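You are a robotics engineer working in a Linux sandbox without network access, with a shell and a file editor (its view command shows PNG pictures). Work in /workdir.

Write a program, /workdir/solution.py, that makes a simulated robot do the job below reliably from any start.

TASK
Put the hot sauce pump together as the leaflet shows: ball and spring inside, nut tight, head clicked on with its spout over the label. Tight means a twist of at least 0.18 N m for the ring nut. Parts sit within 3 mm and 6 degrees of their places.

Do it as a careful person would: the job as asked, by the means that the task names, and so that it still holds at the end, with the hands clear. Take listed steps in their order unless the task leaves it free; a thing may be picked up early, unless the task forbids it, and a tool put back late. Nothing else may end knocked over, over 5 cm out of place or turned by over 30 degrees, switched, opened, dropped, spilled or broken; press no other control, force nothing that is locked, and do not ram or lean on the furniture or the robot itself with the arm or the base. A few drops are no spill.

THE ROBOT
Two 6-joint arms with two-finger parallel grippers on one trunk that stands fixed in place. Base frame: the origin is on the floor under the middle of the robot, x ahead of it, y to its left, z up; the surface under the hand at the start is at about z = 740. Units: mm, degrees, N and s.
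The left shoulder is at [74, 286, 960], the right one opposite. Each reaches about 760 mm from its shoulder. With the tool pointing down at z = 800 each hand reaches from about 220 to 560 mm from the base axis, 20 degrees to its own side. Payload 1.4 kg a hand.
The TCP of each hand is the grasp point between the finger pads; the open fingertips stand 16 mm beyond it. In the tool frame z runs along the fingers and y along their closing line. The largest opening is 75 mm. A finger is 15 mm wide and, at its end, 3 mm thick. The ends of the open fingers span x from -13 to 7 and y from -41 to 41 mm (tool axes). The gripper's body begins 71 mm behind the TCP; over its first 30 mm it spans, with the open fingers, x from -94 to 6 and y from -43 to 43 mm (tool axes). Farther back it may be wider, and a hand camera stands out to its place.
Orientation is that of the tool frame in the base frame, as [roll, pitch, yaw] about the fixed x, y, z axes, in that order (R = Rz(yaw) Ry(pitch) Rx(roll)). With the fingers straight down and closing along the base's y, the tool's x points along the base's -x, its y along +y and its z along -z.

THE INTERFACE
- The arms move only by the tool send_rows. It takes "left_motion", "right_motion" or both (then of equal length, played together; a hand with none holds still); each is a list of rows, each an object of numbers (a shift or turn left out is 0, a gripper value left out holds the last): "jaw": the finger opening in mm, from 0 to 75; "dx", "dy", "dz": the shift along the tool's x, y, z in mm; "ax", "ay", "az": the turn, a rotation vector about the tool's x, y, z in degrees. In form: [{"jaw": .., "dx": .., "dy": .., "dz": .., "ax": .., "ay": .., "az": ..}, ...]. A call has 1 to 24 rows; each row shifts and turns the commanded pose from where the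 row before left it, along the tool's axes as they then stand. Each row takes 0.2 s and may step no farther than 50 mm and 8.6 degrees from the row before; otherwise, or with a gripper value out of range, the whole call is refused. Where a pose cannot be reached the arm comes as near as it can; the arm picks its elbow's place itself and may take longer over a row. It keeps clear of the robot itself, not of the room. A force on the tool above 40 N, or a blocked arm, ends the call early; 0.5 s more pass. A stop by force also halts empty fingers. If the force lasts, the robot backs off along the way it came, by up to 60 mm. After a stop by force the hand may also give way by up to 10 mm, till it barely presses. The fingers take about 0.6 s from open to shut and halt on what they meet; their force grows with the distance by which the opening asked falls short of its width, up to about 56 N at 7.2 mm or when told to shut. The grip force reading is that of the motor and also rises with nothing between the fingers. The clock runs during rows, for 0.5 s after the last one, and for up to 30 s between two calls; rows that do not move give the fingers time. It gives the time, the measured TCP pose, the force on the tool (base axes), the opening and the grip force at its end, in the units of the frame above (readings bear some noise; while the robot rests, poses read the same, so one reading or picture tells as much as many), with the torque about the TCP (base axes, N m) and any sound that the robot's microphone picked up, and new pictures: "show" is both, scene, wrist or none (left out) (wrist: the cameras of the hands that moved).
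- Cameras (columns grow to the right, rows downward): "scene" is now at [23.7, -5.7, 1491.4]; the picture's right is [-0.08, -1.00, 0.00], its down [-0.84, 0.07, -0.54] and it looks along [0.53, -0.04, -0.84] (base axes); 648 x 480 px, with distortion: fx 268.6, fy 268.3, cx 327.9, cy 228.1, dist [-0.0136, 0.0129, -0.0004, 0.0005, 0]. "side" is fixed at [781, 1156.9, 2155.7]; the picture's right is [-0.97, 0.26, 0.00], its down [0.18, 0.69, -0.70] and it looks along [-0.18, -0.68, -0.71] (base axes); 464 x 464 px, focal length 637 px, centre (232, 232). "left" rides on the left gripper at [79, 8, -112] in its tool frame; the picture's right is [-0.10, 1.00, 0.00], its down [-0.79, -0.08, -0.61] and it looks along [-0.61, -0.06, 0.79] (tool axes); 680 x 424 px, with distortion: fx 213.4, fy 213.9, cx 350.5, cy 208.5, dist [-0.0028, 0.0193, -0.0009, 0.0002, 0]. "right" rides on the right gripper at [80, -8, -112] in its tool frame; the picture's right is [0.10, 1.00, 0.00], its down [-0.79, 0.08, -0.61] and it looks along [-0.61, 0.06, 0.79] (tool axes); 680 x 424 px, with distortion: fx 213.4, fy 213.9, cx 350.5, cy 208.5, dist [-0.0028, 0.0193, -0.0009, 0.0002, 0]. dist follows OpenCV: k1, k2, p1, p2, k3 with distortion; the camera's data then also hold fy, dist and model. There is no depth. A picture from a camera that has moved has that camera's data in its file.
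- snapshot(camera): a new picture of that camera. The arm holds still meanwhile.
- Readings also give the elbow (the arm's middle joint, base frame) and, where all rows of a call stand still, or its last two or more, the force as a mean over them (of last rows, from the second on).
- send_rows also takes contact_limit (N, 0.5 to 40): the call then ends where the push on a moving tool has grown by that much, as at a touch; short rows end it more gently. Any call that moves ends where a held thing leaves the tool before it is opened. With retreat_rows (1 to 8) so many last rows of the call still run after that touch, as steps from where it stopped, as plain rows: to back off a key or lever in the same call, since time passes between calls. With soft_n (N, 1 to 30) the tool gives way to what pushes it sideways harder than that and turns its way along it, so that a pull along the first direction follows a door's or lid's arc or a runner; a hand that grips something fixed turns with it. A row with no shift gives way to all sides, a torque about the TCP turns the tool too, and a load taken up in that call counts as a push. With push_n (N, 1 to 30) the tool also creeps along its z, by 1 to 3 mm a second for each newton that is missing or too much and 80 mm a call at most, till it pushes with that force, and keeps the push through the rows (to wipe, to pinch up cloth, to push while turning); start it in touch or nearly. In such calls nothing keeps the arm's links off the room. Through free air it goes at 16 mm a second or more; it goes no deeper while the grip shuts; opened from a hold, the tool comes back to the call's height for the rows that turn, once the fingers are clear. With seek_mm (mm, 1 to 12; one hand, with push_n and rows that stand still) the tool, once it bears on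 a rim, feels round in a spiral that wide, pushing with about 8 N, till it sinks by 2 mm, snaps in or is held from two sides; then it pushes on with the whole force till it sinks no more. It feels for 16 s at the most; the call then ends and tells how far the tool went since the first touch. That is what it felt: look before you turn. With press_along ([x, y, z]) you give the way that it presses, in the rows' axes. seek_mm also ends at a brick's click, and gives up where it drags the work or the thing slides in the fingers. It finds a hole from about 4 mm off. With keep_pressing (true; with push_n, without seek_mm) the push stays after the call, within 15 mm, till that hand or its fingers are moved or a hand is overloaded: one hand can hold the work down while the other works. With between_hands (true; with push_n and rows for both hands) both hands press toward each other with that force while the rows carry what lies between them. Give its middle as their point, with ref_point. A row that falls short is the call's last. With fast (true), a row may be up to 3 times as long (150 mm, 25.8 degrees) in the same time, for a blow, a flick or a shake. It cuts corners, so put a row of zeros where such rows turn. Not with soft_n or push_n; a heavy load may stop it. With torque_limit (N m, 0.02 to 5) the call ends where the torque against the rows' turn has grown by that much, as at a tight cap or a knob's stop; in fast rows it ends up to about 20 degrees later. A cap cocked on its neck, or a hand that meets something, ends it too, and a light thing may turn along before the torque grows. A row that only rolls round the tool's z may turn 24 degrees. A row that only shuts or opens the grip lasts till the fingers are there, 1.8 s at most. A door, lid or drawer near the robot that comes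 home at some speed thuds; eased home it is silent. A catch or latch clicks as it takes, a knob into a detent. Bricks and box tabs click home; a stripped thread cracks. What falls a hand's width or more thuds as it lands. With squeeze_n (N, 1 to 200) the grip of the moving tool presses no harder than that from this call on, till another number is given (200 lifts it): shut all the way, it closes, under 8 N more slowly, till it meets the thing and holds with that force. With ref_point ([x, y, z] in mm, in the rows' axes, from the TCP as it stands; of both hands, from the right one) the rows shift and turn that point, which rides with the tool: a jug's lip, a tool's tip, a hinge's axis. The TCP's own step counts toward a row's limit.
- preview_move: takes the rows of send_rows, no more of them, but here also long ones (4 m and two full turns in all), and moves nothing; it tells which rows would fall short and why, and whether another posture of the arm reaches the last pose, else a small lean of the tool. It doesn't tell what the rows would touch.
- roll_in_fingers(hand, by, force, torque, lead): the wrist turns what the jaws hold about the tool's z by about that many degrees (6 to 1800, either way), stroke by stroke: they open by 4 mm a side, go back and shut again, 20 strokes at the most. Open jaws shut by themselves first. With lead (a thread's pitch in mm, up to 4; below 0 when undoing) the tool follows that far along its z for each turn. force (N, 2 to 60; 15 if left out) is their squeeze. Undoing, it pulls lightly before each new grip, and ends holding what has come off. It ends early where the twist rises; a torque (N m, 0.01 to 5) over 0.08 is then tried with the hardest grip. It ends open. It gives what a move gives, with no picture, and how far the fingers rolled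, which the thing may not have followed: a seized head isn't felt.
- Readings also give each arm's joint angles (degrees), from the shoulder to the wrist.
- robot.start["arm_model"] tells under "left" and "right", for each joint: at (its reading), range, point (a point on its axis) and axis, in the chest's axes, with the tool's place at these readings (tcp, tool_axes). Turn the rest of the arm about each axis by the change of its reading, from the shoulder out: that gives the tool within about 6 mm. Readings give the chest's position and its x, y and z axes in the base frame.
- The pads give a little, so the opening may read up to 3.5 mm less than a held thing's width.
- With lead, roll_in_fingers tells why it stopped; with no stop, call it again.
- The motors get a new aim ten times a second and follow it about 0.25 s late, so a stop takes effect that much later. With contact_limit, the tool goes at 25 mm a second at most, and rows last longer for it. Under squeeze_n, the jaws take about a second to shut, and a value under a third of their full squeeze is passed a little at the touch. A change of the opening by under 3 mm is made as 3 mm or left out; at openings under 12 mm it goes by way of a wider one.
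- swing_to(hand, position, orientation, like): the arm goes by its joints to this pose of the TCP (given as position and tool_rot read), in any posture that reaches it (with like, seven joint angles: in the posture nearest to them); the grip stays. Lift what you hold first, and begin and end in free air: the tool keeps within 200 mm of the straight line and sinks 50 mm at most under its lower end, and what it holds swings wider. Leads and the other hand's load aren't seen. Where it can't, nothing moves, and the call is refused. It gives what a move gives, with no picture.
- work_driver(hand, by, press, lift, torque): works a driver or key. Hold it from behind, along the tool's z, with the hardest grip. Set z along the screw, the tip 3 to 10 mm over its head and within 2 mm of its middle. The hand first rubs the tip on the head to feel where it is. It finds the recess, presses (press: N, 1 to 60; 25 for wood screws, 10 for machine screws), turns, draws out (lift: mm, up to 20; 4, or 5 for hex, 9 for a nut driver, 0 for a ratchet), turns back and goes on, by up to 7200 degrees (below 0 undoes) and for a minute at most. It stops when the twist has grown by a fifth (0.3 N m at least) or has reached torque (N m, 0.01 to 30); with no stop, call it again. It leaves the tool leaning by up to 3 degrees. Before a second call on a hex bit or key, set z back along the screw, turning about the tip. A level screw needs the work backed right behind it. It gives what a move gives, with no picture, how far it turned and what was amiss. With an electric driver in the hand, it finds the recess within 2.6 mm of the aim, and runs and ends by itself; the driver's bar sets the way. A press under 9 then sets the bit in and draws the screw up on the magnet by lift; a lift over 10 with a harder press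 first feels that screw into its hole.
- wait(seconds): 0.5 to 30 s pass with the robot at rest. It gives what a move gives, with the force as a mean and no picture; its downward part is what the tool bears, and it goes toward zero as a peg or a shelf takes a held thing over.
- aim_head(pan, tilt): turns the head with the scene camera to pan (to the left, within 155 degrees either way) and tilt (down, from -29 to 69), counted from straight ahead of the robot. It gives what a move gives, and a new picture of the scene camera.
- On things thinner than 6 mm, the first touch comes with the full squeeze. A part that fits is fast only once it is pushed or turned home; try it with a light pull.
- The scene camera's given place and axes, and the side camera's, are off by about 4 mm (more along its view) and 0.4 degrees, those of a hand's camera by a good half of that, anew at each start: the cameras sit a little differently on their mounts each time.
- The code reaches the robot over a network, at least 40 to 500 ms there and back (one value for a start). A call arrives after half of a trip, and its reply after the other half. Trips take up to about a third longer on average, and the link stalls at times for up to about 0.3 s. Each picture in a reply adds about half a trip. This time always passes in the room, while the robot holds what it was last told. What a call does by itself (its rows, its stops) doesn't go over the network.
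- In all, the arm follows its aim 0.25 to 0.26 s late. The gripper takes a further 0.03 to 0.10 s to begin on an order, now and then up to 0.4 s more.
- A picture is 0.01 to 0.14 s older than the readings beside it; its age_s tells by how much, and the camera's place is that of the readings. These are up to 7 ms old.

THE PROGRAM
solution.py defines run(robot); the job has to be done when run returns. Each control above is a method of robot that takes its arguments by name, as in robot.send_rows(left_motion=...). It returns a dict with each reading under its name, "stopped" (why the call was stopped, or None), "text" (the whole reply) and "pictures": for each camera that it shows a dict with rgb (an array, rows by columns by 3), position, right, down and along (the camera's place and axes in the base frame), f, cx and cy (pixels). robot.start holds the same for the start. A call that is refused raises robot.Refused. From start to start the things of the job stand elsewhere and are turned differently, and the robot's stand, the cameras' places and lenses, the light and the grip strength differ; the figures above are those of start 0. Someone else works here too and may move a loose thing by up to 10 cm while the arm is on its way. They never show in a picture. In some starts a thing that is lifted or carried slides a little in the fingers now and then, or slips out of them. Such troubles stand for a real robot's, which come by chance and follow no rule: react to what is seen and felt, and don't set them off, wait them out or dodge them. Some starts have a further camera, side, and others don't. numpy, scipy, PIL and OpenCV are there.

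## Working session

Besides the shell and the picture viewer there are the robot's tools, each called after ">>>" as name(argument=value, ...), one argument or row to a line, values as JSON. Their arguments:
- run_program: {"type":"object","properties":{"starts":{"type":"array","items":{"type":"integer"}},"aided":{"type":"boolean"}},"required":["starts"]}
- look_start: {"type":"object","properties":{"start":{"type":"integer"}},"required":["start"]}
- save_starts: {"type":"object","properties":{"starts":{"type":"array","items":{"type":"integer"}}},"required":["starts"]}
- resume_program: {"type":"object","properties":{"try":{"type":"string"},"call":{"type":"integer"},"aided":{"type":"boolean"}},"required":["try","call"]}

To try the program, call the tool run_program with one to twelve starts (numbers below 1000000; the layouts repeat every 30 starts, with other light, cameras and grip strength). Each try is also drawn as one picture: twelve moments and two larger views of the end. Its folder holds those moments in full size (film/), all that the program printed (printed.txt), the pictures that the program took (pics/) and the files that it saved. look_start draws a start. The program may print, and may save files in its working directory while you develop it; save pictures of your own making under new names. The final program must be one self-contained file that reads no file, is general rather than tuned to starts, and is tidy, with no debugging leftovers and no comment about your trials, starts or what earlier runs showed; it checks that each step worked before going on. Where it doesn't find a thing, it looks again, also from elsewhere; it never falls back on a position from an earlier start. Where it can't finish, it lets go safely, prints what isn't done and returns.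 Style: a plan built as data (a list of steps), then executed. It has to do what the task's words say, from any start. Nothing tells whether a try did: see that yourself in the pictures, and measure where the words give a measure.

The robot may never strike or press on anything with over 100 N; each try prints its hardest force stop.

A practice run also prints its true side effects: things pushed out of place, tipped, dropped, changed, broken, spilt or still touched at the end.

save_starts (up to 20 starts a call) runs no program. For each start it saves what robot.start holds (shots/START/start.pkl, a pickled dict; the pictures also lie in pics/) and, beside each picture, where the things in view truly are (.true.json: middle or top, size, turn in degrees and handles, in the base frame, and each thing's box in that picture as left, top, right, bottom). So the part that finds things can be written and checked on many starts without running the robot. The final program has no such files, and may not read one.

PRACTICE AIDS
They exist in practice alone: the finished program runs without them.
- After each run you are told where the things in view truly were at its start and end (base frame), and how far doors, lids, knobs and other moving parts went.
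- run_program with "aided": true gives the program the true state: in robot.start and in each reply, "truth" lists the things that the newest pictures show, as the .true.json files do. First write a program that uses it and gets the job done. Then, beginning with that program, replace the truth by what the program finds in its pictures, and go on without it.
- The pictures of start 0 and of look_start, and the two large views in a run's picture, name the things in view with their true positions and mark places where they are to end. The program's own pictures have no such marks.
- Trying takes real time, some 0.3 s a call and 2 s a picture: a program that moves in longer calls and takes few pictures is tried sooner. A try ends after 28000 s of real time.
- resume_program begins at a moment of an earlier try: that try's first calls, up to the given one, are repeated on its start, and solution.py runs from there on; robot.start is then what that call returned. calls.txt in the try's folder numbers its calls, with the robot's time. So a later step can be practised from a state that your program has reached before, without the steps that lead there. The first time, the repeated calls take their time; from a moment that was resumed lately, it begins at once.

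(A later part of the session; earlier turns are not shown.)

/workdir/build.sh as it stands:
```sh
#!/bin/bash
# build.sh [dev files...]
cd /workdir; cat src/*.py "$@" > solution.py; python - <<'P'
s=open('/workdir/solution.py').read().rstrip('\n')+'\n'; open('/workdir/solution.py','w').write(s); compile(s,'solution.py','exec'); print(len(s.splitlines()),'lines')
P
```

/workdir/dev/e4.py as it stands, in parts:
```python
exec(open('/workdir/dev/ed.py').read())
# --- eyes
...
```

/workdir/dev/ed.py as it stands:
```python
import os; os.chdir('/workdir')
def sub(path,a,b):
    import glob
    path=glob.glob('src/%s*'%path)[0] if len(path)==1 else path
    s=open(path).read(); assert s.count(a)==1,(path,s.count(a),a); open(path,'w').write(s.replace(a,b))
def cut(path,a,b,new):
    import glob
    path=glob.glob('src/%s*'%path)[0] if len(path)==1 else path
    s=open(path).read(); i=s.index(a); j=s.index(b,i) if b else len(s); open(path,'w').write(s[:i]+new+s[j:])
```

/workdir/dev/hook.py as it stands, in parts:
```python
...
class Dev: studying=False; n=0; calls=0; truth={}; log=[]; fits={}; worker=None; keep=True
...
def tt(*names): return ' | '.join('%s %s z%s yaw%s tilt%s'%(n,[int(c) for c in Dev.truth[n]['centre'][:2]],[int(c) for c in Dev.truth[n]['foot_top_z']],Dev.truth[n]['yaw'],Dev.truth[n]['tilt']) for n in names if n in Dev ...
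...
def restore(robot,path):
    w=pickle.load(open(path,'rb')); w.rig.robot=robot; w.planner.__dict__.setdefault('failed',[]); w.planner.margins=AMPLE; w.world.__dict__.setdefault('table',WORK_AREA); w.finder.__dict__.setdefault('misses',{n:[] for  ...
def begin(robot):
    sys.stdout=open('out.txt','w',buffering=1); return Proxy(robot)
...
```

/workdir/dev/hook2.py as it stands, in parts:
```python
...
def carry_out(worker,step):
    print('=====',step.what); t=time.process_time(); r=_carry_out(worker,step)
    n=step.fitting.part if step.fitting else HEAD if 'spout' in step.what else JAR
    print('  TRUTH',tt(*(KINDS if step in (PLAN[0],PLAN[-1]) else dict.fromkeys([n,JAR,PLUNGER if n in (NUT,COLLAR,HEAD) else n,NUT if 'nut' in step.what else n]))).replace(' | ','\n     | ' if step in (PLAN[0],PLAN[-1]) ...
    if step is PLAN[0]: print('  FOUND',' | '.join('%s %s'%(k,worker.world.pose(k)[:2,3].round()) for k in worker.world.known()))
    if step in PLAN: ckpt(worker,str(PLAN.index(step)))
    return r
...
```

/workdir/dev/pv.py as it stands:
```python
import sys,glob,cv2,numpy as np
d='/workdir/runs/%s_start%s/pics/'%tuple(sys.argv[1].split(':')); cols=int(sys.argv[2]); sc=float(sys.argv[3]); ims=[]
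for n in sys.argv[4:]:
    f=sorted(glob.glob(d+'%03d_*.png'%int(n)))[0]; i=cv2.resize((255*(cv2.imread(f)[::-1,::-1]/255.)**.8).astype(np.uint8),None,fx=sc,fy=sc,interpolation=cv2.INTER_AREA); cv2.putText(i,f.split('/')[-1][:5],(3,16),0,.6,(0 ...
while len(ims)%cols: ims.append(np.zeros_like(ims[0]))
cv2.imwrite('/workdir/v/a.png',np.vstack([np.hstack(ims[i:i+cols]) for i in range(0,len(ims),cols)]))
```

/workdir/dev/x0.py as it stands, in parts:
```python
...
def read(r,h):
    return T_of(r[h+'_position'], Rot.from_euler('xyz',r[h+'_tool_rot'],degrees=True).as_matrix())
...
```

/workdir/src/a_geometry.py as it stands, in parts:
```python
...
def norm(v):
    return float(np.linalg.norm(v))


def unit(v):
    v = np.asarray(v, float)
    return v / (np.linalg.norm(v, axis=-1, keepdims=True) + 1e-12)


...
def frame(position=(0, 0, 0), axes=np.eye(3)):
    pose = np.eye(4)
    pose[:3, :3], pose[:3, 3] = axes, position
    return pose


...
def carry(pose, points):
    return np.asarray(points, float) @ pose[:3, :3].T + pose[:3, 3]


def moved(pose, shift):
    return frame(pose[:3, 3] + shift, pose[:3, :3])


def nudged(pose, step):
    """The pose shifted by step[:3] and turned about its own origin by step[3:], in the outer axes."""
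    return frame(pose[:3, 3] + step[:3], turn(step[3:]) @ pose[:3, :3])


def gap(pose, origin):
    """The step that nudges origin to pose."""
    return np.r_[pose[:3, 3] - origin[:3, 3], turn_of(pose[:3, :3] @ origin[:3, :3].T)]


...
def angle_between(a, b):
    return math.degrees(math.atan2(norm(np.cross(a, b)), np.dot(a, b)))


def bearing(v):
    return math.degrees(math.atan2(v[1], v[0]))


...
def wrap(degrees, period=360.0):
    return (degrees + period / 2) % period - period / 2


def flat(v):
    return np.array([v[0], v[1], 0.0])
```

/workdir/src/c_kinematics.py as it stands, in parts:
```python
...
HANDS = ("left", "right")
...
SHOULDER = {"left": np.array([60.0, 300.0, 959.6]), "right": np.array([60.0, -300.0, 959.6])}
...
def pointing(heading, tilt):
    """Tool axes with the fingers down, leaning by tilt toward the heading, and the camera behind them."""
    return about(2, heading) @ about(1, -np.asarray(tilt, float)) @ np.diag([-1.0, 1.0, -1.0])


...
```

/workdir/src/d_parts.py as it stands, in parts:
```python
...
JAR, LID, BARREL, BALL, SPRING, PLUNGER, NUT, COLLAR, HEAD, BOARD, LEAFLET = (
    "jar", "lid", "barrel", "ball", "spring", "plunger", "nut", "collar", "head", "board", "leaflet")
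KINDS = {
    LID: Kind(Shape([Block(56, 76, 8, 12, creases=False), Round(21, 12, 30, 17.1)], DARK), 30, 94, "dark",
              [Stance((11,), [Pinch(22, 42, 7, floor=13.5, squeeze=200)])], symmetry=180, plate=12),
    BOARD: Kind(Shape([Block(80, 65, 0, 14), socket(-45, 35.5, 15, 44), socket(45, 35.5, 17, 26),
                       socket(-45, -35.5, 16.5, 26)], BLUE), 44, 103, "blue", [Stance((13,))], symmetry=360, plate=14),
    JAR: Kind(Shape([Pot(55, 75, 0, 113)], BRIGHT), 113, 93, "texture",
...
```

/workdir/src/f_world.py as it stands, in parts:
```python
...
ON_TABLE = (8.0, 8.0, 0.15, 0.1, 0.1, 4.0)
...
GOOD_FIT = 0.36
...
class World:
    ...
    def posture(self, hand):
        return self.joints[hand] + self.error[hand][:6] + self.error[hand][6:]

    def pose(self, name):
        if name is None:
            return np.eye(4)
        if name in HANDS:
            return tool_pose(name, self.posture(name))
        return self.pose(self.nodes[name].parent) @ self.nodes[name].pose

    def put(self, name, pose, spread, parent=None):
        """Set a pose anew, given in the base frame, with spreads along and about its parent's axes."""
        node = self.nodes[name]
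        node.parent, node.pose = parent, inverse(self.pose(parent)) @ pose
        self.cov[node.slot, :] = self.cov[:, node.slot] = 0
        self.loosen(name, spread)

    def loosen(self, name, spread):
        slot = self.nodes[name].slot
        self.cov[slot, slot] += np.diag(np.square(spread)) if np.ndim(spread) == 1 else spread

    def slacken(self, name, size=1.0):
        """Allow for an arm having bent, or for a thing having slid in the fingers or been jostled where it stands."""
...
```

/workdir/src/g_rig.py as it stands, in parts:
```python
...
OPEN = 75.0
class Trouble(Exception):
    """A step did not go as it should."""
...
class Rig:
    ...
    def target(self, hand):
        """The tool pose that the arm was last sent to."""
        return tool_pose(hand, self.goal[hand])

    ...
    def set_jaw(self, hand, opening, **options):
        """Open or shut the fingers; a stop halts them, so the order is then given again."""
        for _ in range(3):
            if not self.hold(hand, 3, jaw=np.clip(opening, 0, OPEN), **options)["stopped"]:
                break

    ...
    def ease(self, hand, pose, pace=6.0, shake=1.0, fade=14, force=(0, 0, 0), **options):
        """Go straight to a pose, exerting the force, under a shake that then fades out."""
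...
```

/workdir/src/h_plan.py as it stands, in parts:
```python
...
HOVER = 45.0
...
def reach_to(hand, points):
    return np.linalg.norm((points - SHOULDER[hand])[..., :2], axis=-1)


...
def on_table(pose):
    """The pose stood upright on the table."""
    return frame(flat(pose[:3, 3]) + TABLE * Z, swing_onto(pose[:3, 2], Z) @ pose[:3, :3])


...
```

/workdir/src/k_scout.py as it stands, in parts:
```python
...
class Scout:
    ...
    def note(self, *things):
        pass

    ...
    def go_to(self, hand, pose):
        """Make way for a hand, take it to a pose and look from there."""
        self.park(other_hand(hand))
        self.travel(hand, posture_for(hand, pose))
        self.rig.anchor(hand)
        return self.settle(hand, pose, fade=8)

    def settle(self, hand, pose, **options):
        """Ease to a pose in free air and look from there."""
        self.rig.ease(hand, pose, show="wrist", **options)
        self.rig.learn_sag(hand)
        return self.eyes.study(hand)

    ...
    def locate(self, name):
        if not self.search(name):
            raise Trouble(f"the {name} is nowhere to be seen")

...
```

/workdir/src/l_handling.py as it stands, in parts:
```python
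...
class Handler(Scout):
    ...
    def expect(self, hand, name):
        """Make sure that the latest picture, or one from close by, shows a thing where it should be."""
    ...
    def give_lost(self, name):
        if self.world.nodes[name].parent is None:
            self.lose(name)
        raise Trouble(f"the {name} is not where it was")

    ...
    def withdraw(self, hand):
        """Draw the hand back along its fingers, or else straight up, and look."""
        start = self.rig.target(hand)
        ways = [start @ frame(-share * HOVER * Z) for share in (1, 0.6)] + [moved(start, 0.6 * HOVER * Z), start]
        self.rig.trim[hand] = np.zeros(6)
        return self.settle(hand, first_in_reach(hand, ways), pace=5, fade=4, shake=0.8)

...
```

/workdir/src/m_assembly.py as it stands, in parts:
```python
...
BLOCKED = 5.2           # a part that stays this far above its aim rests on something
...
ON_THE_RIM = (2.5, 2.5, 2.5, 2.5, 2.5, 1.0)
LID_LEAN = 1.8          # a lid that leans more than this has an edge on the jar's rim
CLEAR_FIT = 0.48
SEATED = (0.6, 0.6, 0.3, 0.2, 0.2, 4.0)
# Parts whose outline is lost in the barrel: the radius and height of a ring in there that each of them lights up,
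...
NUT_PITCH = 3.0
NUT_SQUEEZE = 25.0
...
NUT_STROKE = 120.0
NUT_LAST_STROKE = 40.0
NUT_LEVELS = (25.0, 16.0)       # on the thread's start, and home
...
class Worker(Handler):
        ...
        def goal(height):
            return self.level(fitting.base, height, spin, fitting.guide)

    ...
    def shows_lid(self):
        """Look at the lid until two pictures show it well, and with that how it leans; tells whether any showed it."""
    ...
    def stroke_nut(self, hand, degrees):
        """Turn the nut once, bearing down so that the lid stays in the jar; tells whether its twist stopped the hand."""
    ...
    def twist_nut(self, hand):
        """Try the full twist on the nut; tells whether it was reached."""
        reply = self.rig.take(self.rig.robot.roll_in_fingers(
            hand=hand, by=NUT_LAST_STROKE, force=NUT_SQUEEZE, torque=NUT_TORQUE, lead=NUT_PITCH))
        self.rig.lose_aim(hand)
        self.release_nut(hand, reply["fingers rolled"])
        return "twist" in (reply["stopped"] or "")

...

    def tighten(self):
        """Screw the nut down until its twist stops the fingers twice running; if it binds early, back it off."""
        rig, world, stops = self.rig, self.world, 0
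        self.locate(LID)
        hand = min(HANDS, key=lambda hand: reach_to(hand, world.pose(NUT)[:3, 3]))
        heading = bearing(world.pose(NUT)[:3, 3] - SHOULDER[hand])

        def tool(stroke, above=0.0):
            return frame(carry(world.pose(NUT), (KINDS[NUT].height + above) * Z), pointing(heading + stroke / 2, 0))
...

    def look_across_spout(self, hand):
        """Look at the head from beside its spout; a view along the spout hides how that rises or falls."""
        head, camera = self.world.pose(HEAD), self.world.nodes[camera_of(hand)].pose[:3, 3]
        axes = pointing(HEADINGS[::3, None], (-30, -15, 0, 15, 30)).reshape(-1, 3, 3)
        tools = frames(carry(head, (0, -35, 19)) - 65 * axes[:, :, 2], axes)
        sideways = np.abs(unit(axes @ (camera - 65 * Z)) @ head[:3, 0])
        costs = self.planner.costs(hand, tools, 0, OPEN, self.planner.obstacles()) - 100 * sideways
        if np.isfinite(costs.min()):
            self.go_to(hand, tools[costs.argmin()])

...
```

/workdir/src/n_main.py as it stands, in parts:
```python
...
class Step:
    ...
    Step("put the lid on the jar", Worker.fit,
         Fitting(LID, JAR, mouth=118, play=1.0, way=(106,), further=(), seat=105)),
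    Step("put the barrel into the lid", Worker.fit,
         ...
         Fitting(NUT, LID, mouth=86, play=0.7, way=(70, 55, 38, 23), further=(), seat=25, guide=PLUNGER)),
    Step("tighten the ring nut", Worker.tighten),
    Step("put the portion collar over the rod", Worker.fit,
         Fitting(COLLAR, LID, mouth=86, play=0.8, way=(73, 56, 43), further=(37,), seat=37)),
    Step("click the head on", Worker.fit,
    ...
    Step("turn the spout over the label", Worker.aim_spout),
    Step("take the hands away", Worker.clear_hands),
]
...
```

View /workdir/v/a.png

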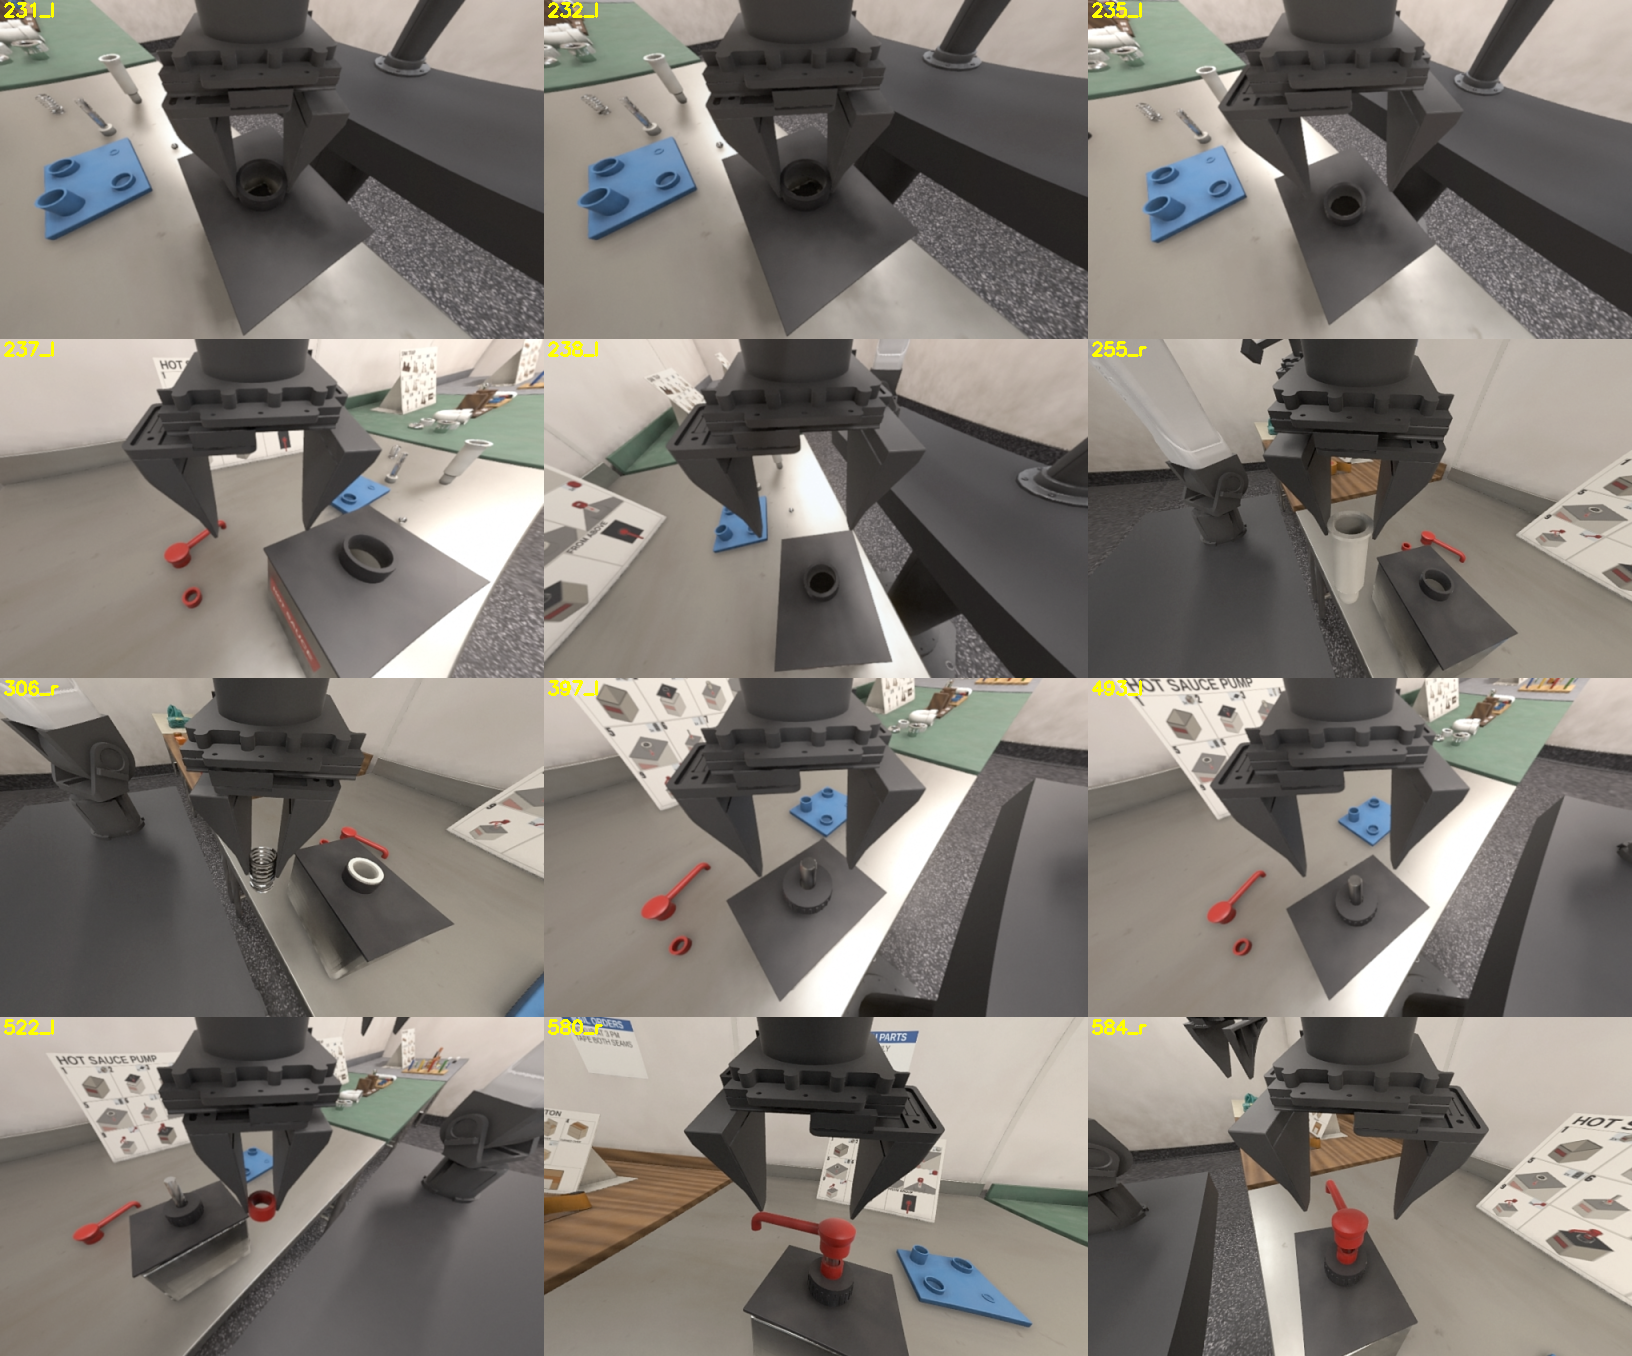

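```bash
cd /workdir && python dev/pv.py 054:3007 4 0.62 381 391 398 401 403 411 419 429 437 446 454 462 471 472 480 481 486 490 491 492 494 495 496 497; sed -n 368,446p runs/054_start3007/calls.txt | awk '{printf "%s:%s%s ", $1,$2,substr($4,1,2)}'; cat src/g_rig.py
```

```text
368:1127.8se 369:1132.0se 370:1135.2se 371:1136.7se 372:1142.9se 373:1144.5se 374:1146.0se 375:1146.9sw 376:1152.5se 377:1156.2se 378:1159.2se 379:1160.7se 380:1166.5se 381:1168.0se 382:1169.5se 383:1170.5sw 384:1176.0se 385:1179.7se 386:1182.7se 387:1184.3se 388:1190.6se 389:1192.1se 390:1193.6se 391:1194.6sw 392:1200.1se 393:1204.2se 394:1207.3se 395:1208.8se 396:1214.5se 397:1216.0se 398:1217.6se 399:1218.5sw 400:1224.0se 401:1227.8se 402:1230.8se 403:1232.3se 404:1238.0se 405:1239.5se 406:1241.1se 407:1242.0sw 408:1247.5se 409:1251.2se 410:1254.3se 411:1255.8se 412:1262.3se 413:1263.9se 414:1265.4se 415:1266.3sw 416:1271.8se 417:1275.6se 418:1279.9se 419:1282.9se 420:1284.4se 421:1290.0se 422:1291.5se 423:1293.0se 424:1293.9sw 425:1299.5se 426:1301.6se 427:1305.7se 428:1321.5ro 429:1322.8se 430:1323.8sw 431:1328.9se 432:1344.0ro 433:1345.3se 434:1346.3sw 435:1350.2se 436:1354.1se 437:1357.2se 438:1361.0se 439:1365.8se 440:1369.6se 441:1374.1se 442:1377.9se 443:1380.5se 444:1385.4se 445:1386.3sw 446:1389.1se # --------------------------------------------------------------------------- moving the arms
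# Postures are true joint angles; the motors are told them less the joint offsets known so far.
# The joints stick, so moves that must end accurately carry a fading shake that frees them.

STIFFNESS = np.array([1.4, 1.4, 1.4, 0.175, 0.175, 0.175])     # N m a degree
SHAKE = np.array([0.6, 1.5, -1.5, 1.4, 1.1, 2.2])
ROW_NAMES = ("dx", "dy", "dz", "ax", "ay", "az")
ROWS_A_CALL = 24
OPEN = 75.0


class Trouble(Exception):
    """A step did not go as it should."""


def between(a, b, share):
    return nudged(a, share * gap(b, a))


class Rig:
    def __init__(self, robot, world):
        self.robot, self.world = robot, world
        self.reply, self.aim, self.goal, self.trim = None, {}, {}, {hand: np.zeros(6) for hand in HANDS}
        self.sounds = ""
        self.take(robot.start)
        for hand in HANDS:
            self.lose_aim(hand)

    def take(self, reply, shaken=None):
        self.reply = reply
        self.sounds += reply.get("text", "").partition("heard:")[2].partition("\n")[0]
        for hand in HANDS:
            self.world.arm_moved(hand, np.delete(np.array(reply[hand + "_joint angles"], float), 2), hand == shaken)
        return reply

    def width(self, hand):
        return self.reply[hand + "_width"]

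    def target(self, hand):
        """The tool pose that the arm was last sent to."""
        return tool_pose(hand, self.goal[hand])

    def read_pose(self, hand):
        axes = Rotation.from_euler("xyz", self.reply[hand + "_tool_rot"], degrees=True).as_matrix()
        return frame(self.reply[hand + "_position"], axes)

    def lose_aim(self, hand):
        """After a move that the robot ended by itself, carry on from where the arm stands."""
        self.aim[hand] = tool_pose(hand, self.world.joints[hand])
        self.goal[hand] = self.world.posture(hand)

    def motor_angles(self, hand, postures):
        return np.clip(postures - self.world.error[hand][:6] + self.trim[hand], JOINT_LOW + 0.5, JOINT_HIGH - 0.5)

    def play(self, hand, postures, extra=0.0, jaw=None, shaken=False, **options):
        """Send one row for each posture, with extra degrees on top of each."""
        postures = np.array(postures)
        rows = []
        for pose in tool_pose(hand, self.motor_angles(hand, postures) + extra):
            step = inverse(self.aim[hand]) @ pose
            count = math.ceil(max(norm(step[:3, 3]) / 48, norm(turn_of(step)) / 8.3, 0.1))
            for share in np.arange(count):
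                part = inverse(between(np.eye(4), step, share / count)) @ between(np.eye(4), step, (share + 1) / count)
                rows.append(dict(zip(ROW_NAMES, map(float, np.r_[part[:3, 3], turn_of(part)]))))
            self.aim[hand] = pose
        self.goal[hand] = postures[-1]
        if jaw is not None:
            rows[0]["jaw"] = float(jaw)
        show = options.pop("show", "none")
        for first in range(0, len(rows), ROWS_A_CALL):
            last = first + ROWS_A_CALL >= len(rows)
            reply = self.robot.send_rows(**{hand + "_motion": rows[first:first + ROWS_A_CALL]}, **options,
                                         show=show if last else "none")
            self.take(reply, hand if shaken else None)
            if reply["stopped"]:
                self.lose_aim(hand)
                raise Trouble(f"the {hand} arm stopped: {reply['stopped']}")
        return reply

    def hold(self, hand, count=1, **options):
        """Rows that leave the aim where it is."""
        row = {"dz": 0.0} if "jaw" not in options else {"jaw": float(options.pop("jaw"))}
        reply = self.take(self.robot.send_rows(**{hand + "_motion": [row] * count}, **options))
        if reply["stopped"]:
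            self.lose_aim(hand)
        return reply

    def set_jaw(self, hand, opening, **options):
        """Open or shut the fingers; a stop halts them, so the order is then given again."""
        for _ in range(3):
            if not self.hold(hand, 3, jaw=np.clip(opening, 0, OPEN), **options)["stopped"]:
                break

    def anchor(self, hand):
        """Tell the robot the aim outright, so that later rows start from a known pose."""
        angles = self.motor_angles(hand, self.goal[hand])
        pose = tool_pose(hand, angles)
        try:
            self.take(self.robot.swing_to(
                hand=hand, position=pose[:3, 3].tolist(), like=np.insert(angles, 2, 0.0).tolist(),
                orientation=Rotation.from_matrix(pose[:3, :3]).as_euler("xyz", degrees=True).tolist()))
            self.aim[hand] = pose
        except self.robot.Refused:
            pass

    def line_to(self, hand, pose, pace):
        """Postures along the straight line from the present goal to a tool pose."""
        start = self.target(hand)
        step = gap(pose, start)
        count = math.ceil(max(norm(step[:3]) / pace, norm(step[3:]) / (pace / 4), 0.1))
        postures = posture_for(hand, np.array([nudged(start, step * (i + 1) / count) for i in range(count)]))
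        if room_in_joints(postures).min() < -2:
            raise Trouble(f"the {hand} arm cannot reach that far")
        return postures

    def ease(self, hand, pose, pace=6.0, shake=1.0, fade=14, force=(0, 0, 0), **options):
        """Go straight to a pose, exerting the force, under a shake that then fades out."""
        postures = self.line_to(hand, pose, pace)
        postures = np.r_[postures, np.tile(postures[-1], (fade + 1, 1))]
        left = np.arange(len(postures))[::-1]
        beat = np.where((left[:, None] + np.array([1, 0, 0, 0, 1, 1])) // 2 % 2, 1, -1)
        size = SHAKE + (0, max(0.0, math.sin(math.radians(postures[-1, 1])) - 0.4), 0, 0, 0, 0)
        extra = shake * size * beat * np.minimum(left / fade, 1)[:, None] ** 0.8
        return self.play(hand, postures, extra + self.yielding(hand, postures[-1], force), shaken=True, **options)

    def feel_down(self, hand):
        """Let the robot feel for the hole under what the hand holds."""
        down = -self.world.pose(hand)[2, :3]
        self.hold(hand, 3, push_n=8, seek_mm=5, press_along=down.tolist())
        self.lose_aim(hand)
        self.anchor(hand)

    def learn_sag(self, hand):
        """After an eased move in free air: aim off by part of what the joints still fall short."""
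        short = self.goal[hand] - self.world.joints[hand] - self.world.error[hand][:6]
        step = np.clip(short, -1.5, 1.5) * (0.3 + 0.5 * short ** 2 / (short ** 2 + 0.3))
        self.trim[hand] = np.clip(self.trim[hand] + step, -2.5, 2.5)

    def yielding(self, hand, posture, force):
        """Degrees by which to aim beyond a posture so that the TCP exerts this force."""
        tcp = tool_pose(hand, posture)[:3, 3]
        torques = [joint_sign(hand, i) * axes[:, JOINT_AXIS[i]] @ np.cross(tcp - place, force) / 1000
                   for i, (place, axes) in enumerate(joint_frames(hand, posture))]
        return torques / STIFFNESS
```

View /workdir/v/a.png

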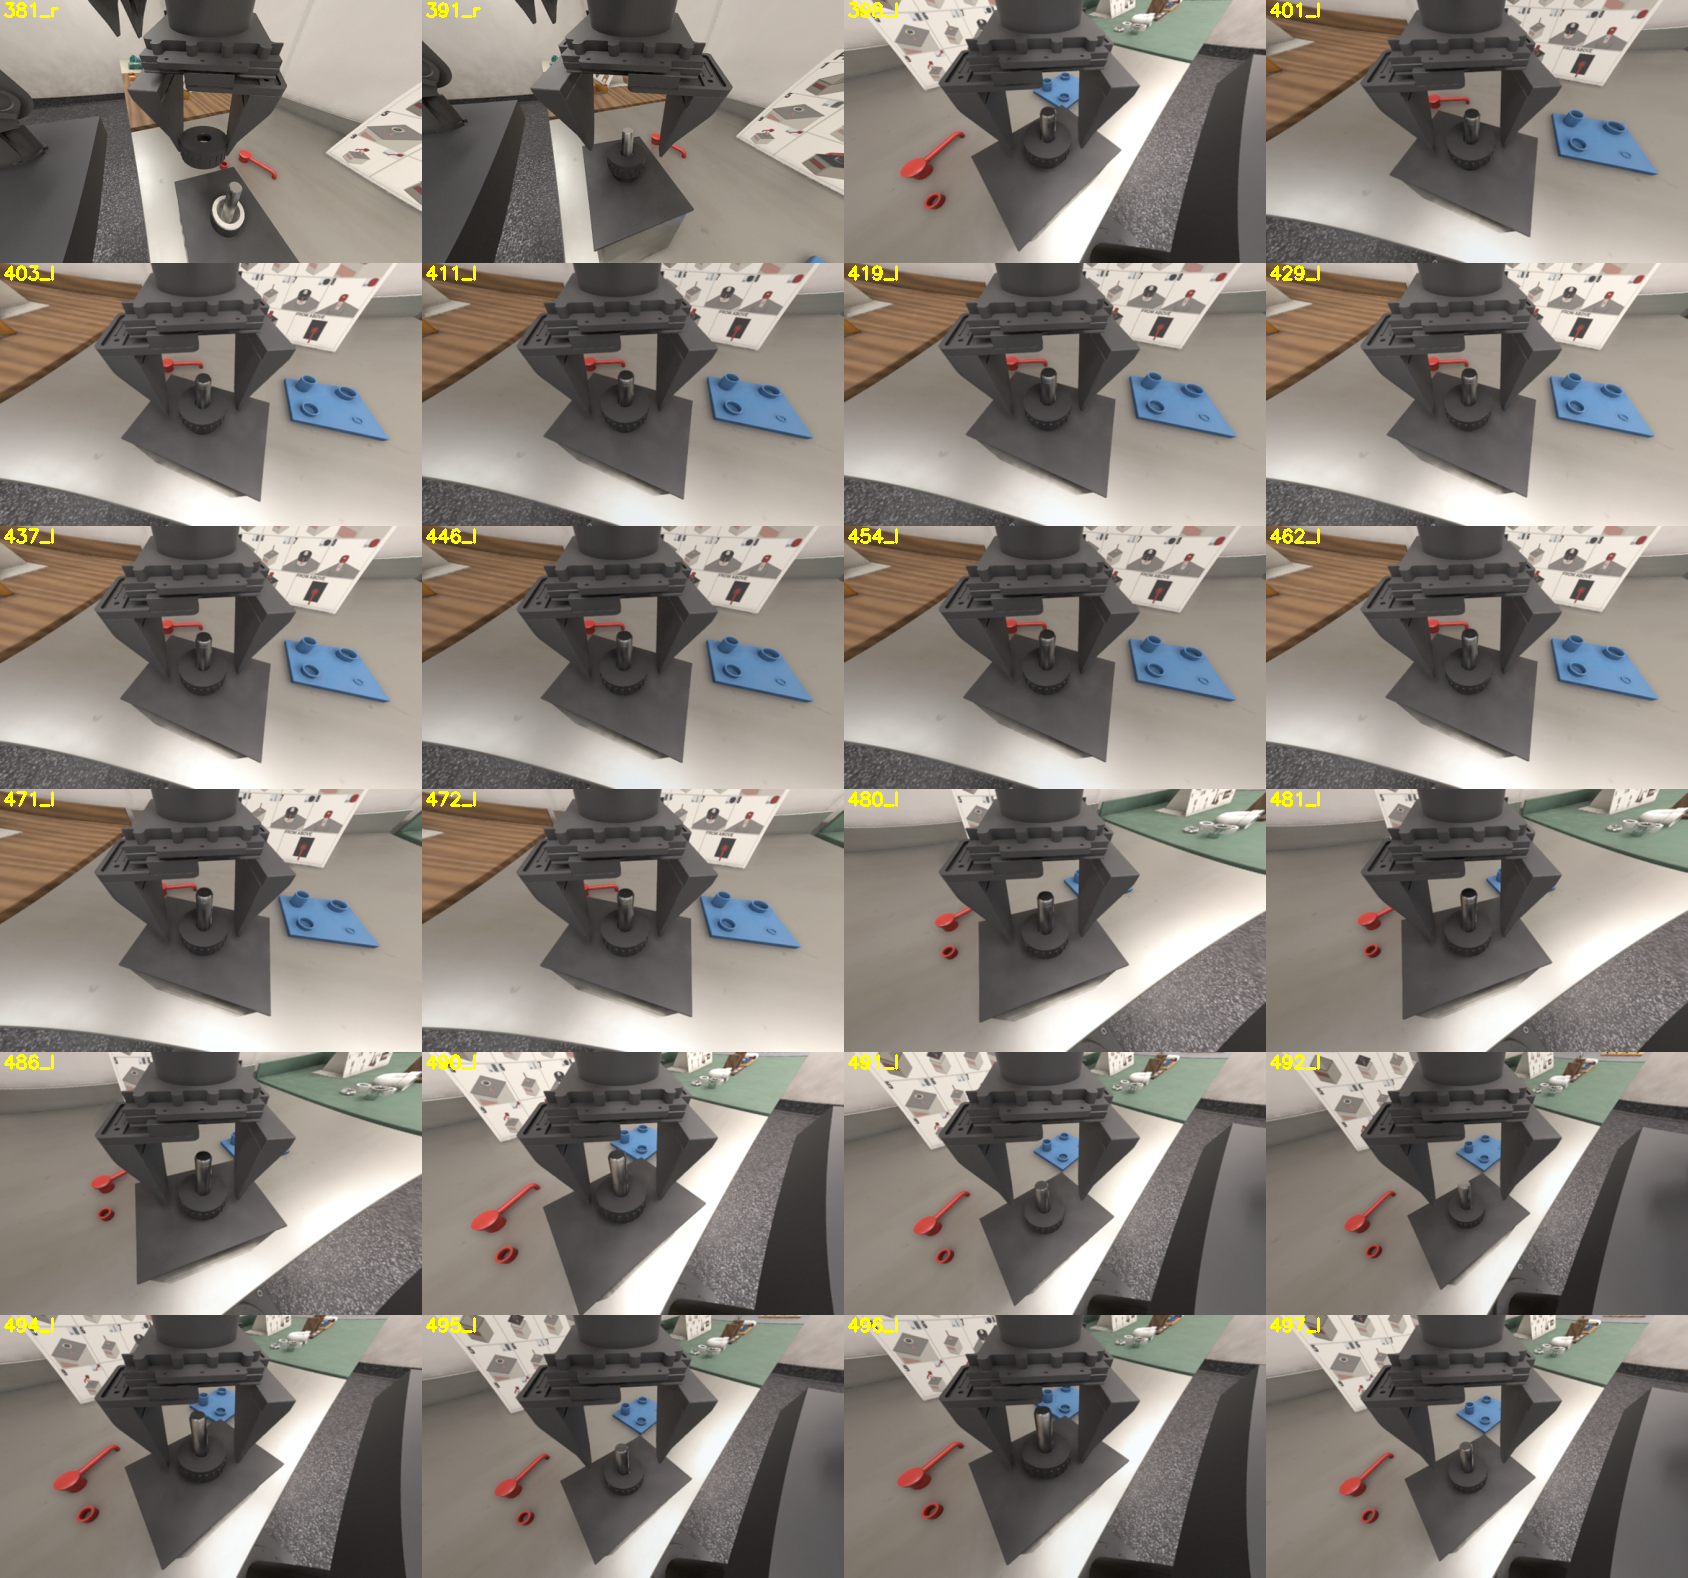

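```bash
cd /workdir && grep -h -A1 "STOPPED roll_in" runs/05[01]*/out.txt runs/049*/out.txt | cut -c1-260 | head -30; python - <<'EOF'
import glob,re,numpy as np
for d in sorted(glob.glob('runs/05[0-4]*')):
    L=[l.split() for l in open(d+'/calls.txt')]
    print(d[5:],[round(float(L[i][1])-float(L[i-1][1]),1) for i in range(len(L)) if L[i][3].startswith('roll')],end='; ')
print()
for f in sorted(glob.glob('runs/04[3-9]*/out.txt')+glob.glob('runs/051*/out.txt')):
    s=open(f).read()
    a=re.findall(r'TRUTH nut .*?jar \[(-?\d+), (-?\d+)\] z\S+ \S+ yaw(\S+)',s); b=re.findall(r'TRUTH jar \[(-?\d+), (-?\d+)\] z\S+ \S+ yaw(\S+) tilt\d+ \| nut',s)
    if a and b: print((np.array(b[-1],float)-np.array(a[-1],float)).astype(int).tolist(),end=' ')
EOF
```

```text
   STOPPED roll_in_fingers the twist at the wrist rose to the torque asked for
  [298 1014s] turned 14.0 16.05904574714962 
--
   STOPPED roll_in_fingers the twist at the wrist rose to the torque asked for
  [304 1045s] turned 1.0 16.05071241381629 
--
   STOPPED roll_in_fingers the twist at the wrist rose to the torque asked for
  [415 1362s] turned 16.0 16.04244889772398 
--
   STOPPED roll_in_fingers the twist at the wrist rose to the torque asked for
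  [419 1386s] turned 2.0 16.025782231057313 
--
   STOPPED roll_in_fingers the twist at the wrist rose to the torque asked for
  [411 1316s] turned 14.0 16.06043309250626 
--
   STOPPED roll_in_fingers the twist at the wrist rose to the torque asked for
  [415 1339s] turned 0.0 16.06043309250626 
--
   STOPPED roll_in_fingers the twist at the wrist rose to the torque asked for
  [329 1036s] turned 15.0 16.048687936392795 
--
   STOPPED roll_in_fingers the twist at the wrist rose to the torque asked for
  [333 1057s] turned 0.0 16.048687936392795 
--
   STOPPED roll_in_fingers the twist at the wrist rose to the torque asked for
  [352 1166s] turned 15.0 16.051145104043187 
--
   STOPPED roll_in_fingers the twist at the wrist rose to the torque asked for
  [356 1189s] turned 1.0 16.042811770709854 
--
050_start1003 [15.5, 14.3]; 050_start1007 [15.7, 15.3]; 050_start1012 [15.5, 15.0]; 050_start1018 [15.4, 14.8]; 050_start1021 [16.0, 15.0]; 050_start1026 [16.8, 15.4]; 051_start1007 [16.2, 14.7]; 051_start2004 [16.2, 15.5]; 051_start2009 [16.3, 15.2]; 051_start2015 [15.5, 14.6]; 051_start2020 [16.4, 15.0]; 051_start2025 [16.6, 15.1]; 052_start3000 [15.9, 15.0]; 052_start3001 [16.2, 14.8]; 052_start3002 [15.9, 15.1]; 052_start3005 [15.6, 13.9]; 052_start3008 [15.7, 14.9]; 052_start3011 [15.9, 15.3]; 053_start3014 [16.1, 14.6]; 053_start3017 [16.1, 14.4]; 053_start3019 [15.2, 14.2]; 053_start3022 [15.8, 15.3]; 053_start3023 [15.4, 14.9]; 053_start3027 [15.4, 14.5]; 054_start3003 [16.0, 14.9]; 054_start3004 [15.1, 14.2]; 054_start3006 [16.2, 15.4]; 054_start3007 [15.8, 15.1]; 054_start3009 [14.5, 13.6]; 054_start3010 [15.4, 14.4]; 
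[-1, 0, -2] [0, 0, 0] [0, 0, -1] [-7, 0, -5] [0, 0, 0] [0, 0, 0] [3, 0, -2] [0, 0, 0] [0, 0, -1] [0, 0, -1] [0, 0, 0] [0, 0, -2] [0, 0, -2] [0, 0, 0] [0, 0, 0] [0, 0, 0] [0, 0, -1] [0, 0, 0] [0, 0, 0] [1, 0, 1] [0, 0, 0] [-2, 3, -1] [-3, 2, 0] [-3, 1, 3] [0, 0, 0] [0, 0, 0] [-1, 0, -2] [-1, -2, 1] [0, 0, 0] [0, 0, 0] [0, 0, 0] [0, 0, -1] [-1, 1, 2] [0, 0, 0] [-1, 1, 1] 
```

```bash
cd /workdir && ls dev | tr '\n' ' '; grep -l restore dev/*.py | tail -3; cat $(grep -l "restore(robot" dev/*.py | grep -v hook | xargs ls -t | head -1); grep "CKPT 8" runs/051*/out.txt; sed -n '/def arm_moved/,$p' src/f_world.py
```

```text
ba.py base.py bl.py bl2.py bl3.py bp.py bp2.py cal0.py cfg.py cr.py crops.py cs.py cu.py cu2.py d1.py d2.py d3.py d4.py dims.py dims2.py down.py drop.py ds.py ds_ball.pkl ds_barrel.pkl ds_collar.pkl ds_head.pkl ds_nut.pkl ds_plunger.pkl ds_spring.pkl e4.py ed.py ef.py ef.sh eg.py eh.py ep.pkl ep.py err.pkl errfit.py fall.sh fd.py fingers.py gl.py h1.py hc.py hc2.py hc3.py hd.py head.txt hook.py hook2.py hs.py ht.py ih.py ins.py ins2.py ins3.py ins4.py ins5.py inside.pkl jar1.py kinfit.py lg.sh lib.py lint.py lo.sh look.py lu.py lu2.py m1.py m2.py mc.pkl mc.py mc2.py mc3.py mcbad.pkl meas.py meas2.py mf.py mos.py ol.py ov.py pall.sh pd.py pl.py plot.py pv.py q1.py r.py rep.sh res.sh res2.sh rl.py rp.py s1.py s2.py seq.py seq1.py sl.py sm.sh spr.py stiff.py sv.py t1.py tb.py te.py top.py tp.py tr.py tv.py why.py wy.py x0.py x1.py x2.py x3.py x4.py x5.py zo.py dev/hook.py
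dev/r.py
dev/x2.py
def run(robot):
    robot=begin(robot)
    try:
        w=restore(robot,'/workdir/runs/046_start157/ck_2.pkl'); W=w.world
        h,rep,w0=pickle.load(open('/workdir/runs/046_start157/w076.pkl','rb')); W.adopt(w0); w.eyes.ignored-={JAR}
        for step in PLAN[2:4]:
            if not carry_out(w,step): print('Not done'); break
    except Exception: traceback.print_exc(file=sys.stdout)
runs/051_start1007/out.txt:CKPT 8 call 308
runs/051_start2004/out.txt:CKPT 8 call 423
runs/051_start2009/out.txt:CKPT 8 call 419
runs/051_start2015/out.txt:CKPT 8 call 337
runs/051_start2020/out.txt:CKPT 8 call 361
runs/051_start2025/out.txt:CKPT 8 call 377
    def arm_moved(self, hand, joints, shaken=False, drift=0.008):
        travel = np.abs(joints - self.joints.get(hand, joints))
        kept = np.r_[np.ones(6), np.exp(-(travel + 2.0 * shaken) / 0.4)]
        slot = self.nodes[hand].slot
        self.joints[hand] = joints
        self.error[hand] *= kept
        self.cov[slot, :] *= kept[:, None]
        self.cov[:, slot] *= kept
        play = np.sqrt(JOINT_PLAY ** 2 * (1 - kept[6:] ** 2) + 0.02 ** 2)
        self.loosen(hand, np.r_[np.full(6, drift * math.sqrt(travel.sum())), play])

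    def revisit(self, shot):
        """Take the arm to stand as it stood for an earlier picture."""
        self.arm_moved(shot.hand, shot.joints, drift=0.0)
        self.slacken(shot.hand, 0.7)

    def camera_at(self, shot):
        return tool_pose(shot.hand, shot.joints + self.error[shot.hand][:6]) @ self.nodes[camera_of(shot.hand)].pose

    def motion(self, name, point):
        """How a point that rides on a node shifts and turns with each element of the state."""
        rates = np.zeros((6, len(self.cov)))
        while name is not None:
            node = self.nodes[name]
            if name in HANDS:
                for i, (place, axes) in enumerate(joint_frames(name, self.posture(name))):
                    axis = joint_sign(name, i) * axes[:, JOINT_AXIS[i]]
                    column = np.r_[np.radians(np.cross(axis, point - place)), axis]
                    rates[:, node.slot.start + i] = rates[:, node.slot.start + 6 + i] = column
            else:
                axes, lever = self.pose(node.parent)[:3, :3], point - self.pose(name)[:3, 3]
                rates[:, node.slot] = np.block([[axes, np.radians(np.cross(axes.T, lever)).T], [0 * axes, axes]])
            name = node.parent
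        return rates

    def seen_from(self, name, observer):
        """A node's pose in another's frame, and how that is nudged by each element of the state."""
        pose, base = self.pose(name), self.pose(observer)
        rates = self.motion(name, pose[:3, 3]) - self.motion(observer, pose[:3, 3])
        return inverse(base) @ pose, np.kron(np.eye(2), base[:3, :3].T) @ rates

    def blockers(self, camera, name):
        """The other things that may stand in the line of sight to this one."""
        eye = self.pose(camera)
        target = carry(inverse(eye) @ self.pose(name), Z * KINDS[name].height / 2)
        found = []
        for other in self.known():
            pose = inverse(eye) @ self.pose(other)
            middle = carry(pose, Z * KINDS[other].height / 2)
            nearest = target * np.clip(middle @ target / (target @ target), 0, 1)
            sizes = [math.hypot(KINDS[n].radius, KINDS[n].height / 2) for n in (name, other)]
            if other != name and norm(middle - nearest) < sum(sizes):
                found.append((KINDS[other].shape, inverse(pose)))
        return found

    def fit(self, view, hand, name, shape=None):
        """Fit a thing where it is expected in a hand's picture."""
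        expected, rates = self.seen_from(name, camera_of(hand))
        blockers = [] if shape else self.blockers(camera_of(hand), name)
        spread = rates @ self.cov @ rates.T + self.doubt(name, expected)
        shapes = [shape or KINDS[name].shape]
        if name == BALL and norm(expected[:3, 3]) < CLOSE_RANGE:
            shapes.append(Shape(shapes[0].solids))
        return max((fit_shape(view, each, expected, spread, blockers) for each in shapes), key=lambda fit: fit.score)

    def absorb(self, hand, name, fit):
        """Take in a fit that was made just now."""
        expected, rates = self.seen_from(name, camera_of(hand))
        spread = rates @ self.cov @ rates.T + self.doubt(name, expected)
        gain = self.cov @ rates.T @ np.linalg.inv(np.eye(6) + fit.weight @ spread)
        change = gain @ fit.pull
        self.cov -= gain @ fit.weight @ rates @ self.cov
        self.cov = (self.cov + self.cov.T) / 2
        for key, node in self.nodes.items():
            if key in HANDS:
                self.error[key] += change[node.slot]
            elif node.pose is not None:
                node.pose = nudged(node.pose, change[node.slot])

    def doubt(self, name, pose):
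        """Covariance of the errors that remain in a fit however many edges it has. They grow with the range,
        and are greater for a small thing half hidden by the fingers."""
        distance, ray = norm(pose[:3, 3]), unit(pose[:3, 3])
        across, along, turned = max(distance, 120) / 900, distance / (25 if name == BALL else 80 if name == HEAD else 350), 0.15
        if self.nodes[name].parent in HANDS and name not in BULKY:
            across, along, turned = (0.8, 7.0, 3.0) if KINDS[name].shape.tint is WIRY else (0.3, 3.0, 1.5)
        doubt = np.diag(np.repeat([across, turned], 3) ** 2)
        doubt[:3, :3] += np.outer(ray, ray) * along ** 2
        return doubt
```

```bash
cd /workdir && cat > /tmp/e.py <<'EOF'
exec(open('/workdir/dev/ed.py').read())
s=open('/workdir/src/m_assembly.py').read()
a=s.index('    def tighten(self):'); b=s.index('    def look_across_spout')
s=s[:a]+'''    def over_nut(self, heading, above=0.0):
        return frame(carry(self.world.pose(NUT), (KINDS[NUT].height + above) * Z), pointing(heading, 0))

    def nut_hand(self):
        """The hand that is nearer to the nut, and its heading toward that."""
        place = self.world.pose(NUT)[:3, 3]
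        hand = min(HANDS, key=lambda hand: reach_to(hand, place))
        return hand, bearing(place - SHOULDER[hand])

    def reach_nut(self, hand, heading):
        self.rig.set_jaw(hand, OPEN)
        self.go_to(hand, self.over_nut(heading, HOVER))
        self.expect(hand, LID)
        self.settle(hand, self.over_nut(heading))

    def centre_on_nut(self, hand, heading):
        """Turn the open fingers round the nut to a heading, watching the lid."""
        for tries_left in (2, 1, 0):
            self.settle(hand, self.over_nut(heading), pace=24)
            if self.eyes.scores.get(LID, 0) < GOOD_FIT and tries_left:
                self.world.loosen(LID, ON_THE_RIM)
                self.withdraw(hand)
                self.expect(hand, LID)
            elif norm(gap(self.world.pose(hand), self.over_nut(heading))[:3]) < 2:
                break

    def tighten(self):
        """Screw the nut down until its twist stops the fingers twice running; if it binds early, back it off."""
        def degrees_to(level):
            return (self.world.nodes[NUT].pose[2, 3] - level) * 360 / NUT_PITCH

        self.locate(LID)
        (hand, heading), stops = self.nut_hand(), 0
        self.reach_nut(hand, heading)
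        for _ in range(25):
            stroke = min(degrees_to(NUT_LEVELS[1]) - NUT_LAST_STROKE / 2, NUT_STROKE)
            last = stops or stroke < 15
            self.centre_on_nut(hand, heading + (NUT_LAST_STROKE if last else stroke) / 2)
            stops = stops + 1 if (self.twist_nut(hand) if last else self.stroke_nut(hand, stroke)) else 0
            if stops == 2:
                break
        cocked = stops == 2 and degrees_to(NUT_LEVELS[1]) > 400
        for _ in range(cocked * (1 - math.floor(degrees_to(NUT_LEVELS[0]) / NUT_STROKE))):
            self.centre_on_nut(hand, heading - NUT_STROKE / 2)
            self.stroke_nut(hand, -NUT_STROKE)
        self.centre_on_nut(hand, heading)
        self.withdraw(hand)
        if cocked or stops < 2:
            raise Trouble("the nut binds early" if cocked else "the nut does not tighten")

    def slide_lid(self, way):
        """Take the nut, with a finger on each side of the spout's place, and rub the lid along the jar's rim."""
        rig, (hand, heading) = self.rig, self.nut_hand()
        heading += wrap(bearing(self.world.pose(LID)[:3, 1]) - heading, 180)
        self.reach_nut(hand, heading)
        self.centre_on_nut(hand, heading)
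        start = rig.target(hand)
        rig.set_jaw(hand, 0, squeeze_n=NUT_SQUEEZE)
        rig.ease(hand, moved(start, LID_SLIDE * way - 3 * Z), pace=0.8, force=-LID_PRESS * Z)
        rig.goal[hand] = self.world.posture(hand)
        rig.ease(hand, rig.target(hand), shake=0.4, fade=4)
        rig.set_jaw(hand, OPEN)
        self.world.slacken(LID)
        self.world.loosen(LID, ON_THE_RIM)
        self.withdraw(hand)

    def square_lid(self):
        """Make sure that the lid is still down in the jar. One that rides on the rim is slid toward its lower side."""
        world = self.world
        for attempt in range(5):
            self.locate(LID)
            if not self.shows_lid():
                self.give_lost(LID)
            lid = world.pose(LID)
            seat = moved(on_table(lid), LID_SEAT * Z)
            leans = angle_between(lid[:3, 2], Z) > LID_LEAN
            self.note("square", gap(lid, seat))
            if not leans and lid[2, 3] < seat[2, 3] + BLOCKED:
                world.put(LID, seat, ON_TABLE)
                return
            self.slide_lid(unit(flat(lid[:3, 2])) if leans else seat[:3, attempt % 2])
        raise Trouble("the lid does not go down into the jar")

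'''+s[b:]
s=s.replace('''CLEAR_FIT = 0.48
''','''LID_SEAT = 105.0
LID_SLIDE = 6.0
LID_PRESS = 5.0
CLEAR_FIT = 0.48
''')
open('/workdir/src/m_assembly.py','w').write(s)
sub('n','''    Step("tighten the ring nut", Worker.tighten),
''','''    Step("tighten the ring nut", Worker.tighten),
    Step("see that the lid has stayed down", Worker.square_lid),
''')
sub('n','''    Step("take the hands away", Worker.clear_hands),''','''    Step("see that the lid is still down", Worker.square_lid),
    Step("take the hands away", Worker.clear_hands),''')
sub('n','seat=105','seat=LID_SEAT')
EOF
python /tmp/e.py; cat > dev/x6.py <<'EOF'
def tl(w,tag): print('>>>>',tag,tt(LID,JAR)); sys.stdout.flush()
def unseat(w,dx,dy,dyaw):
    rig,W=w.rig,w.world; hand,heading=w.nut_hand(); heading+=wrap(bearing(W.pose(LID)[:3,1])-heading,180)
    w.reach_nut(hand,heading); w.centre_on_nut(hand,heading); s=rig.target(hand); A=W.pose(LID)[:3,:3]
    rig.set_jaw(hand,0,squeeze_n=45)
    rig.ease(hand,moved(s,17*Z),pace=2,shake=.4,fade=4)
    rig.ease(hand,nudged(s,np.r_[A@(dx,dy,17),0,0,dyaw]),pace=2,shake=.6,fade=6)
    rig.ease(hand,nudged(s,np.r_[A@(dx,dy,8),0,0,dyaw]),pace=2,shake=.4,fade=4)
    rig.set_jaw(hand,OPEN); w.withdraw(hand)
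CASES=[(0,0,0),(4,0,2),(0,4,0),(-4,3,0),(0,0,4),(-3,0,-3),(3,-4,3),(7,0,0)]
def run(robot):
    robot=begin(robot); Dev.keep=False
    try:
        w=restore(robot,CK)
        for c in CASES:
            if any(c): unseat(w,*c)
            tl(w,'unseated %s'%(c,)); carry_out(w,Step('square',Worker.square_lid)); tl(w,'result')
    except Exception: traceback.print_exc(file=sys.stdout)
_sl=Worker.slide_lid
def _sl2(self,way):
    tl(self,'before slide %s'%(self.world.pose(LID)[:3,:3].T@way)); _sl(self,way); tl(self,'after slide')
Worker.slide_lid=_sl2
EOF
echo "CK='/workdir/runs/051_start2015/ck_8.pkl'" > /tmp/ck.py; ./build.sh dev/hook.py dev/hook2.py dev/x6.py /tmp/ck.py; grep -n "def on_table" -A4 src/*.py; grep -n "^HOVER" src/*.py
```

```text
2871 lines
src/h_plan.py:70:def on_table(pose):
src/h_plan.py-71-    """The pose stood upright on the table."""
src/h_plan.py-72-    return frame(flat(pose[:3, 3]) + TABLE * Z, swing_onto(pose[:3, 2], Z) @ pose[:3, :3])
src/h_plan.py-73-
src/h_plan.py-74-
src/h_plan.py:10:HOVER = 45.0
```

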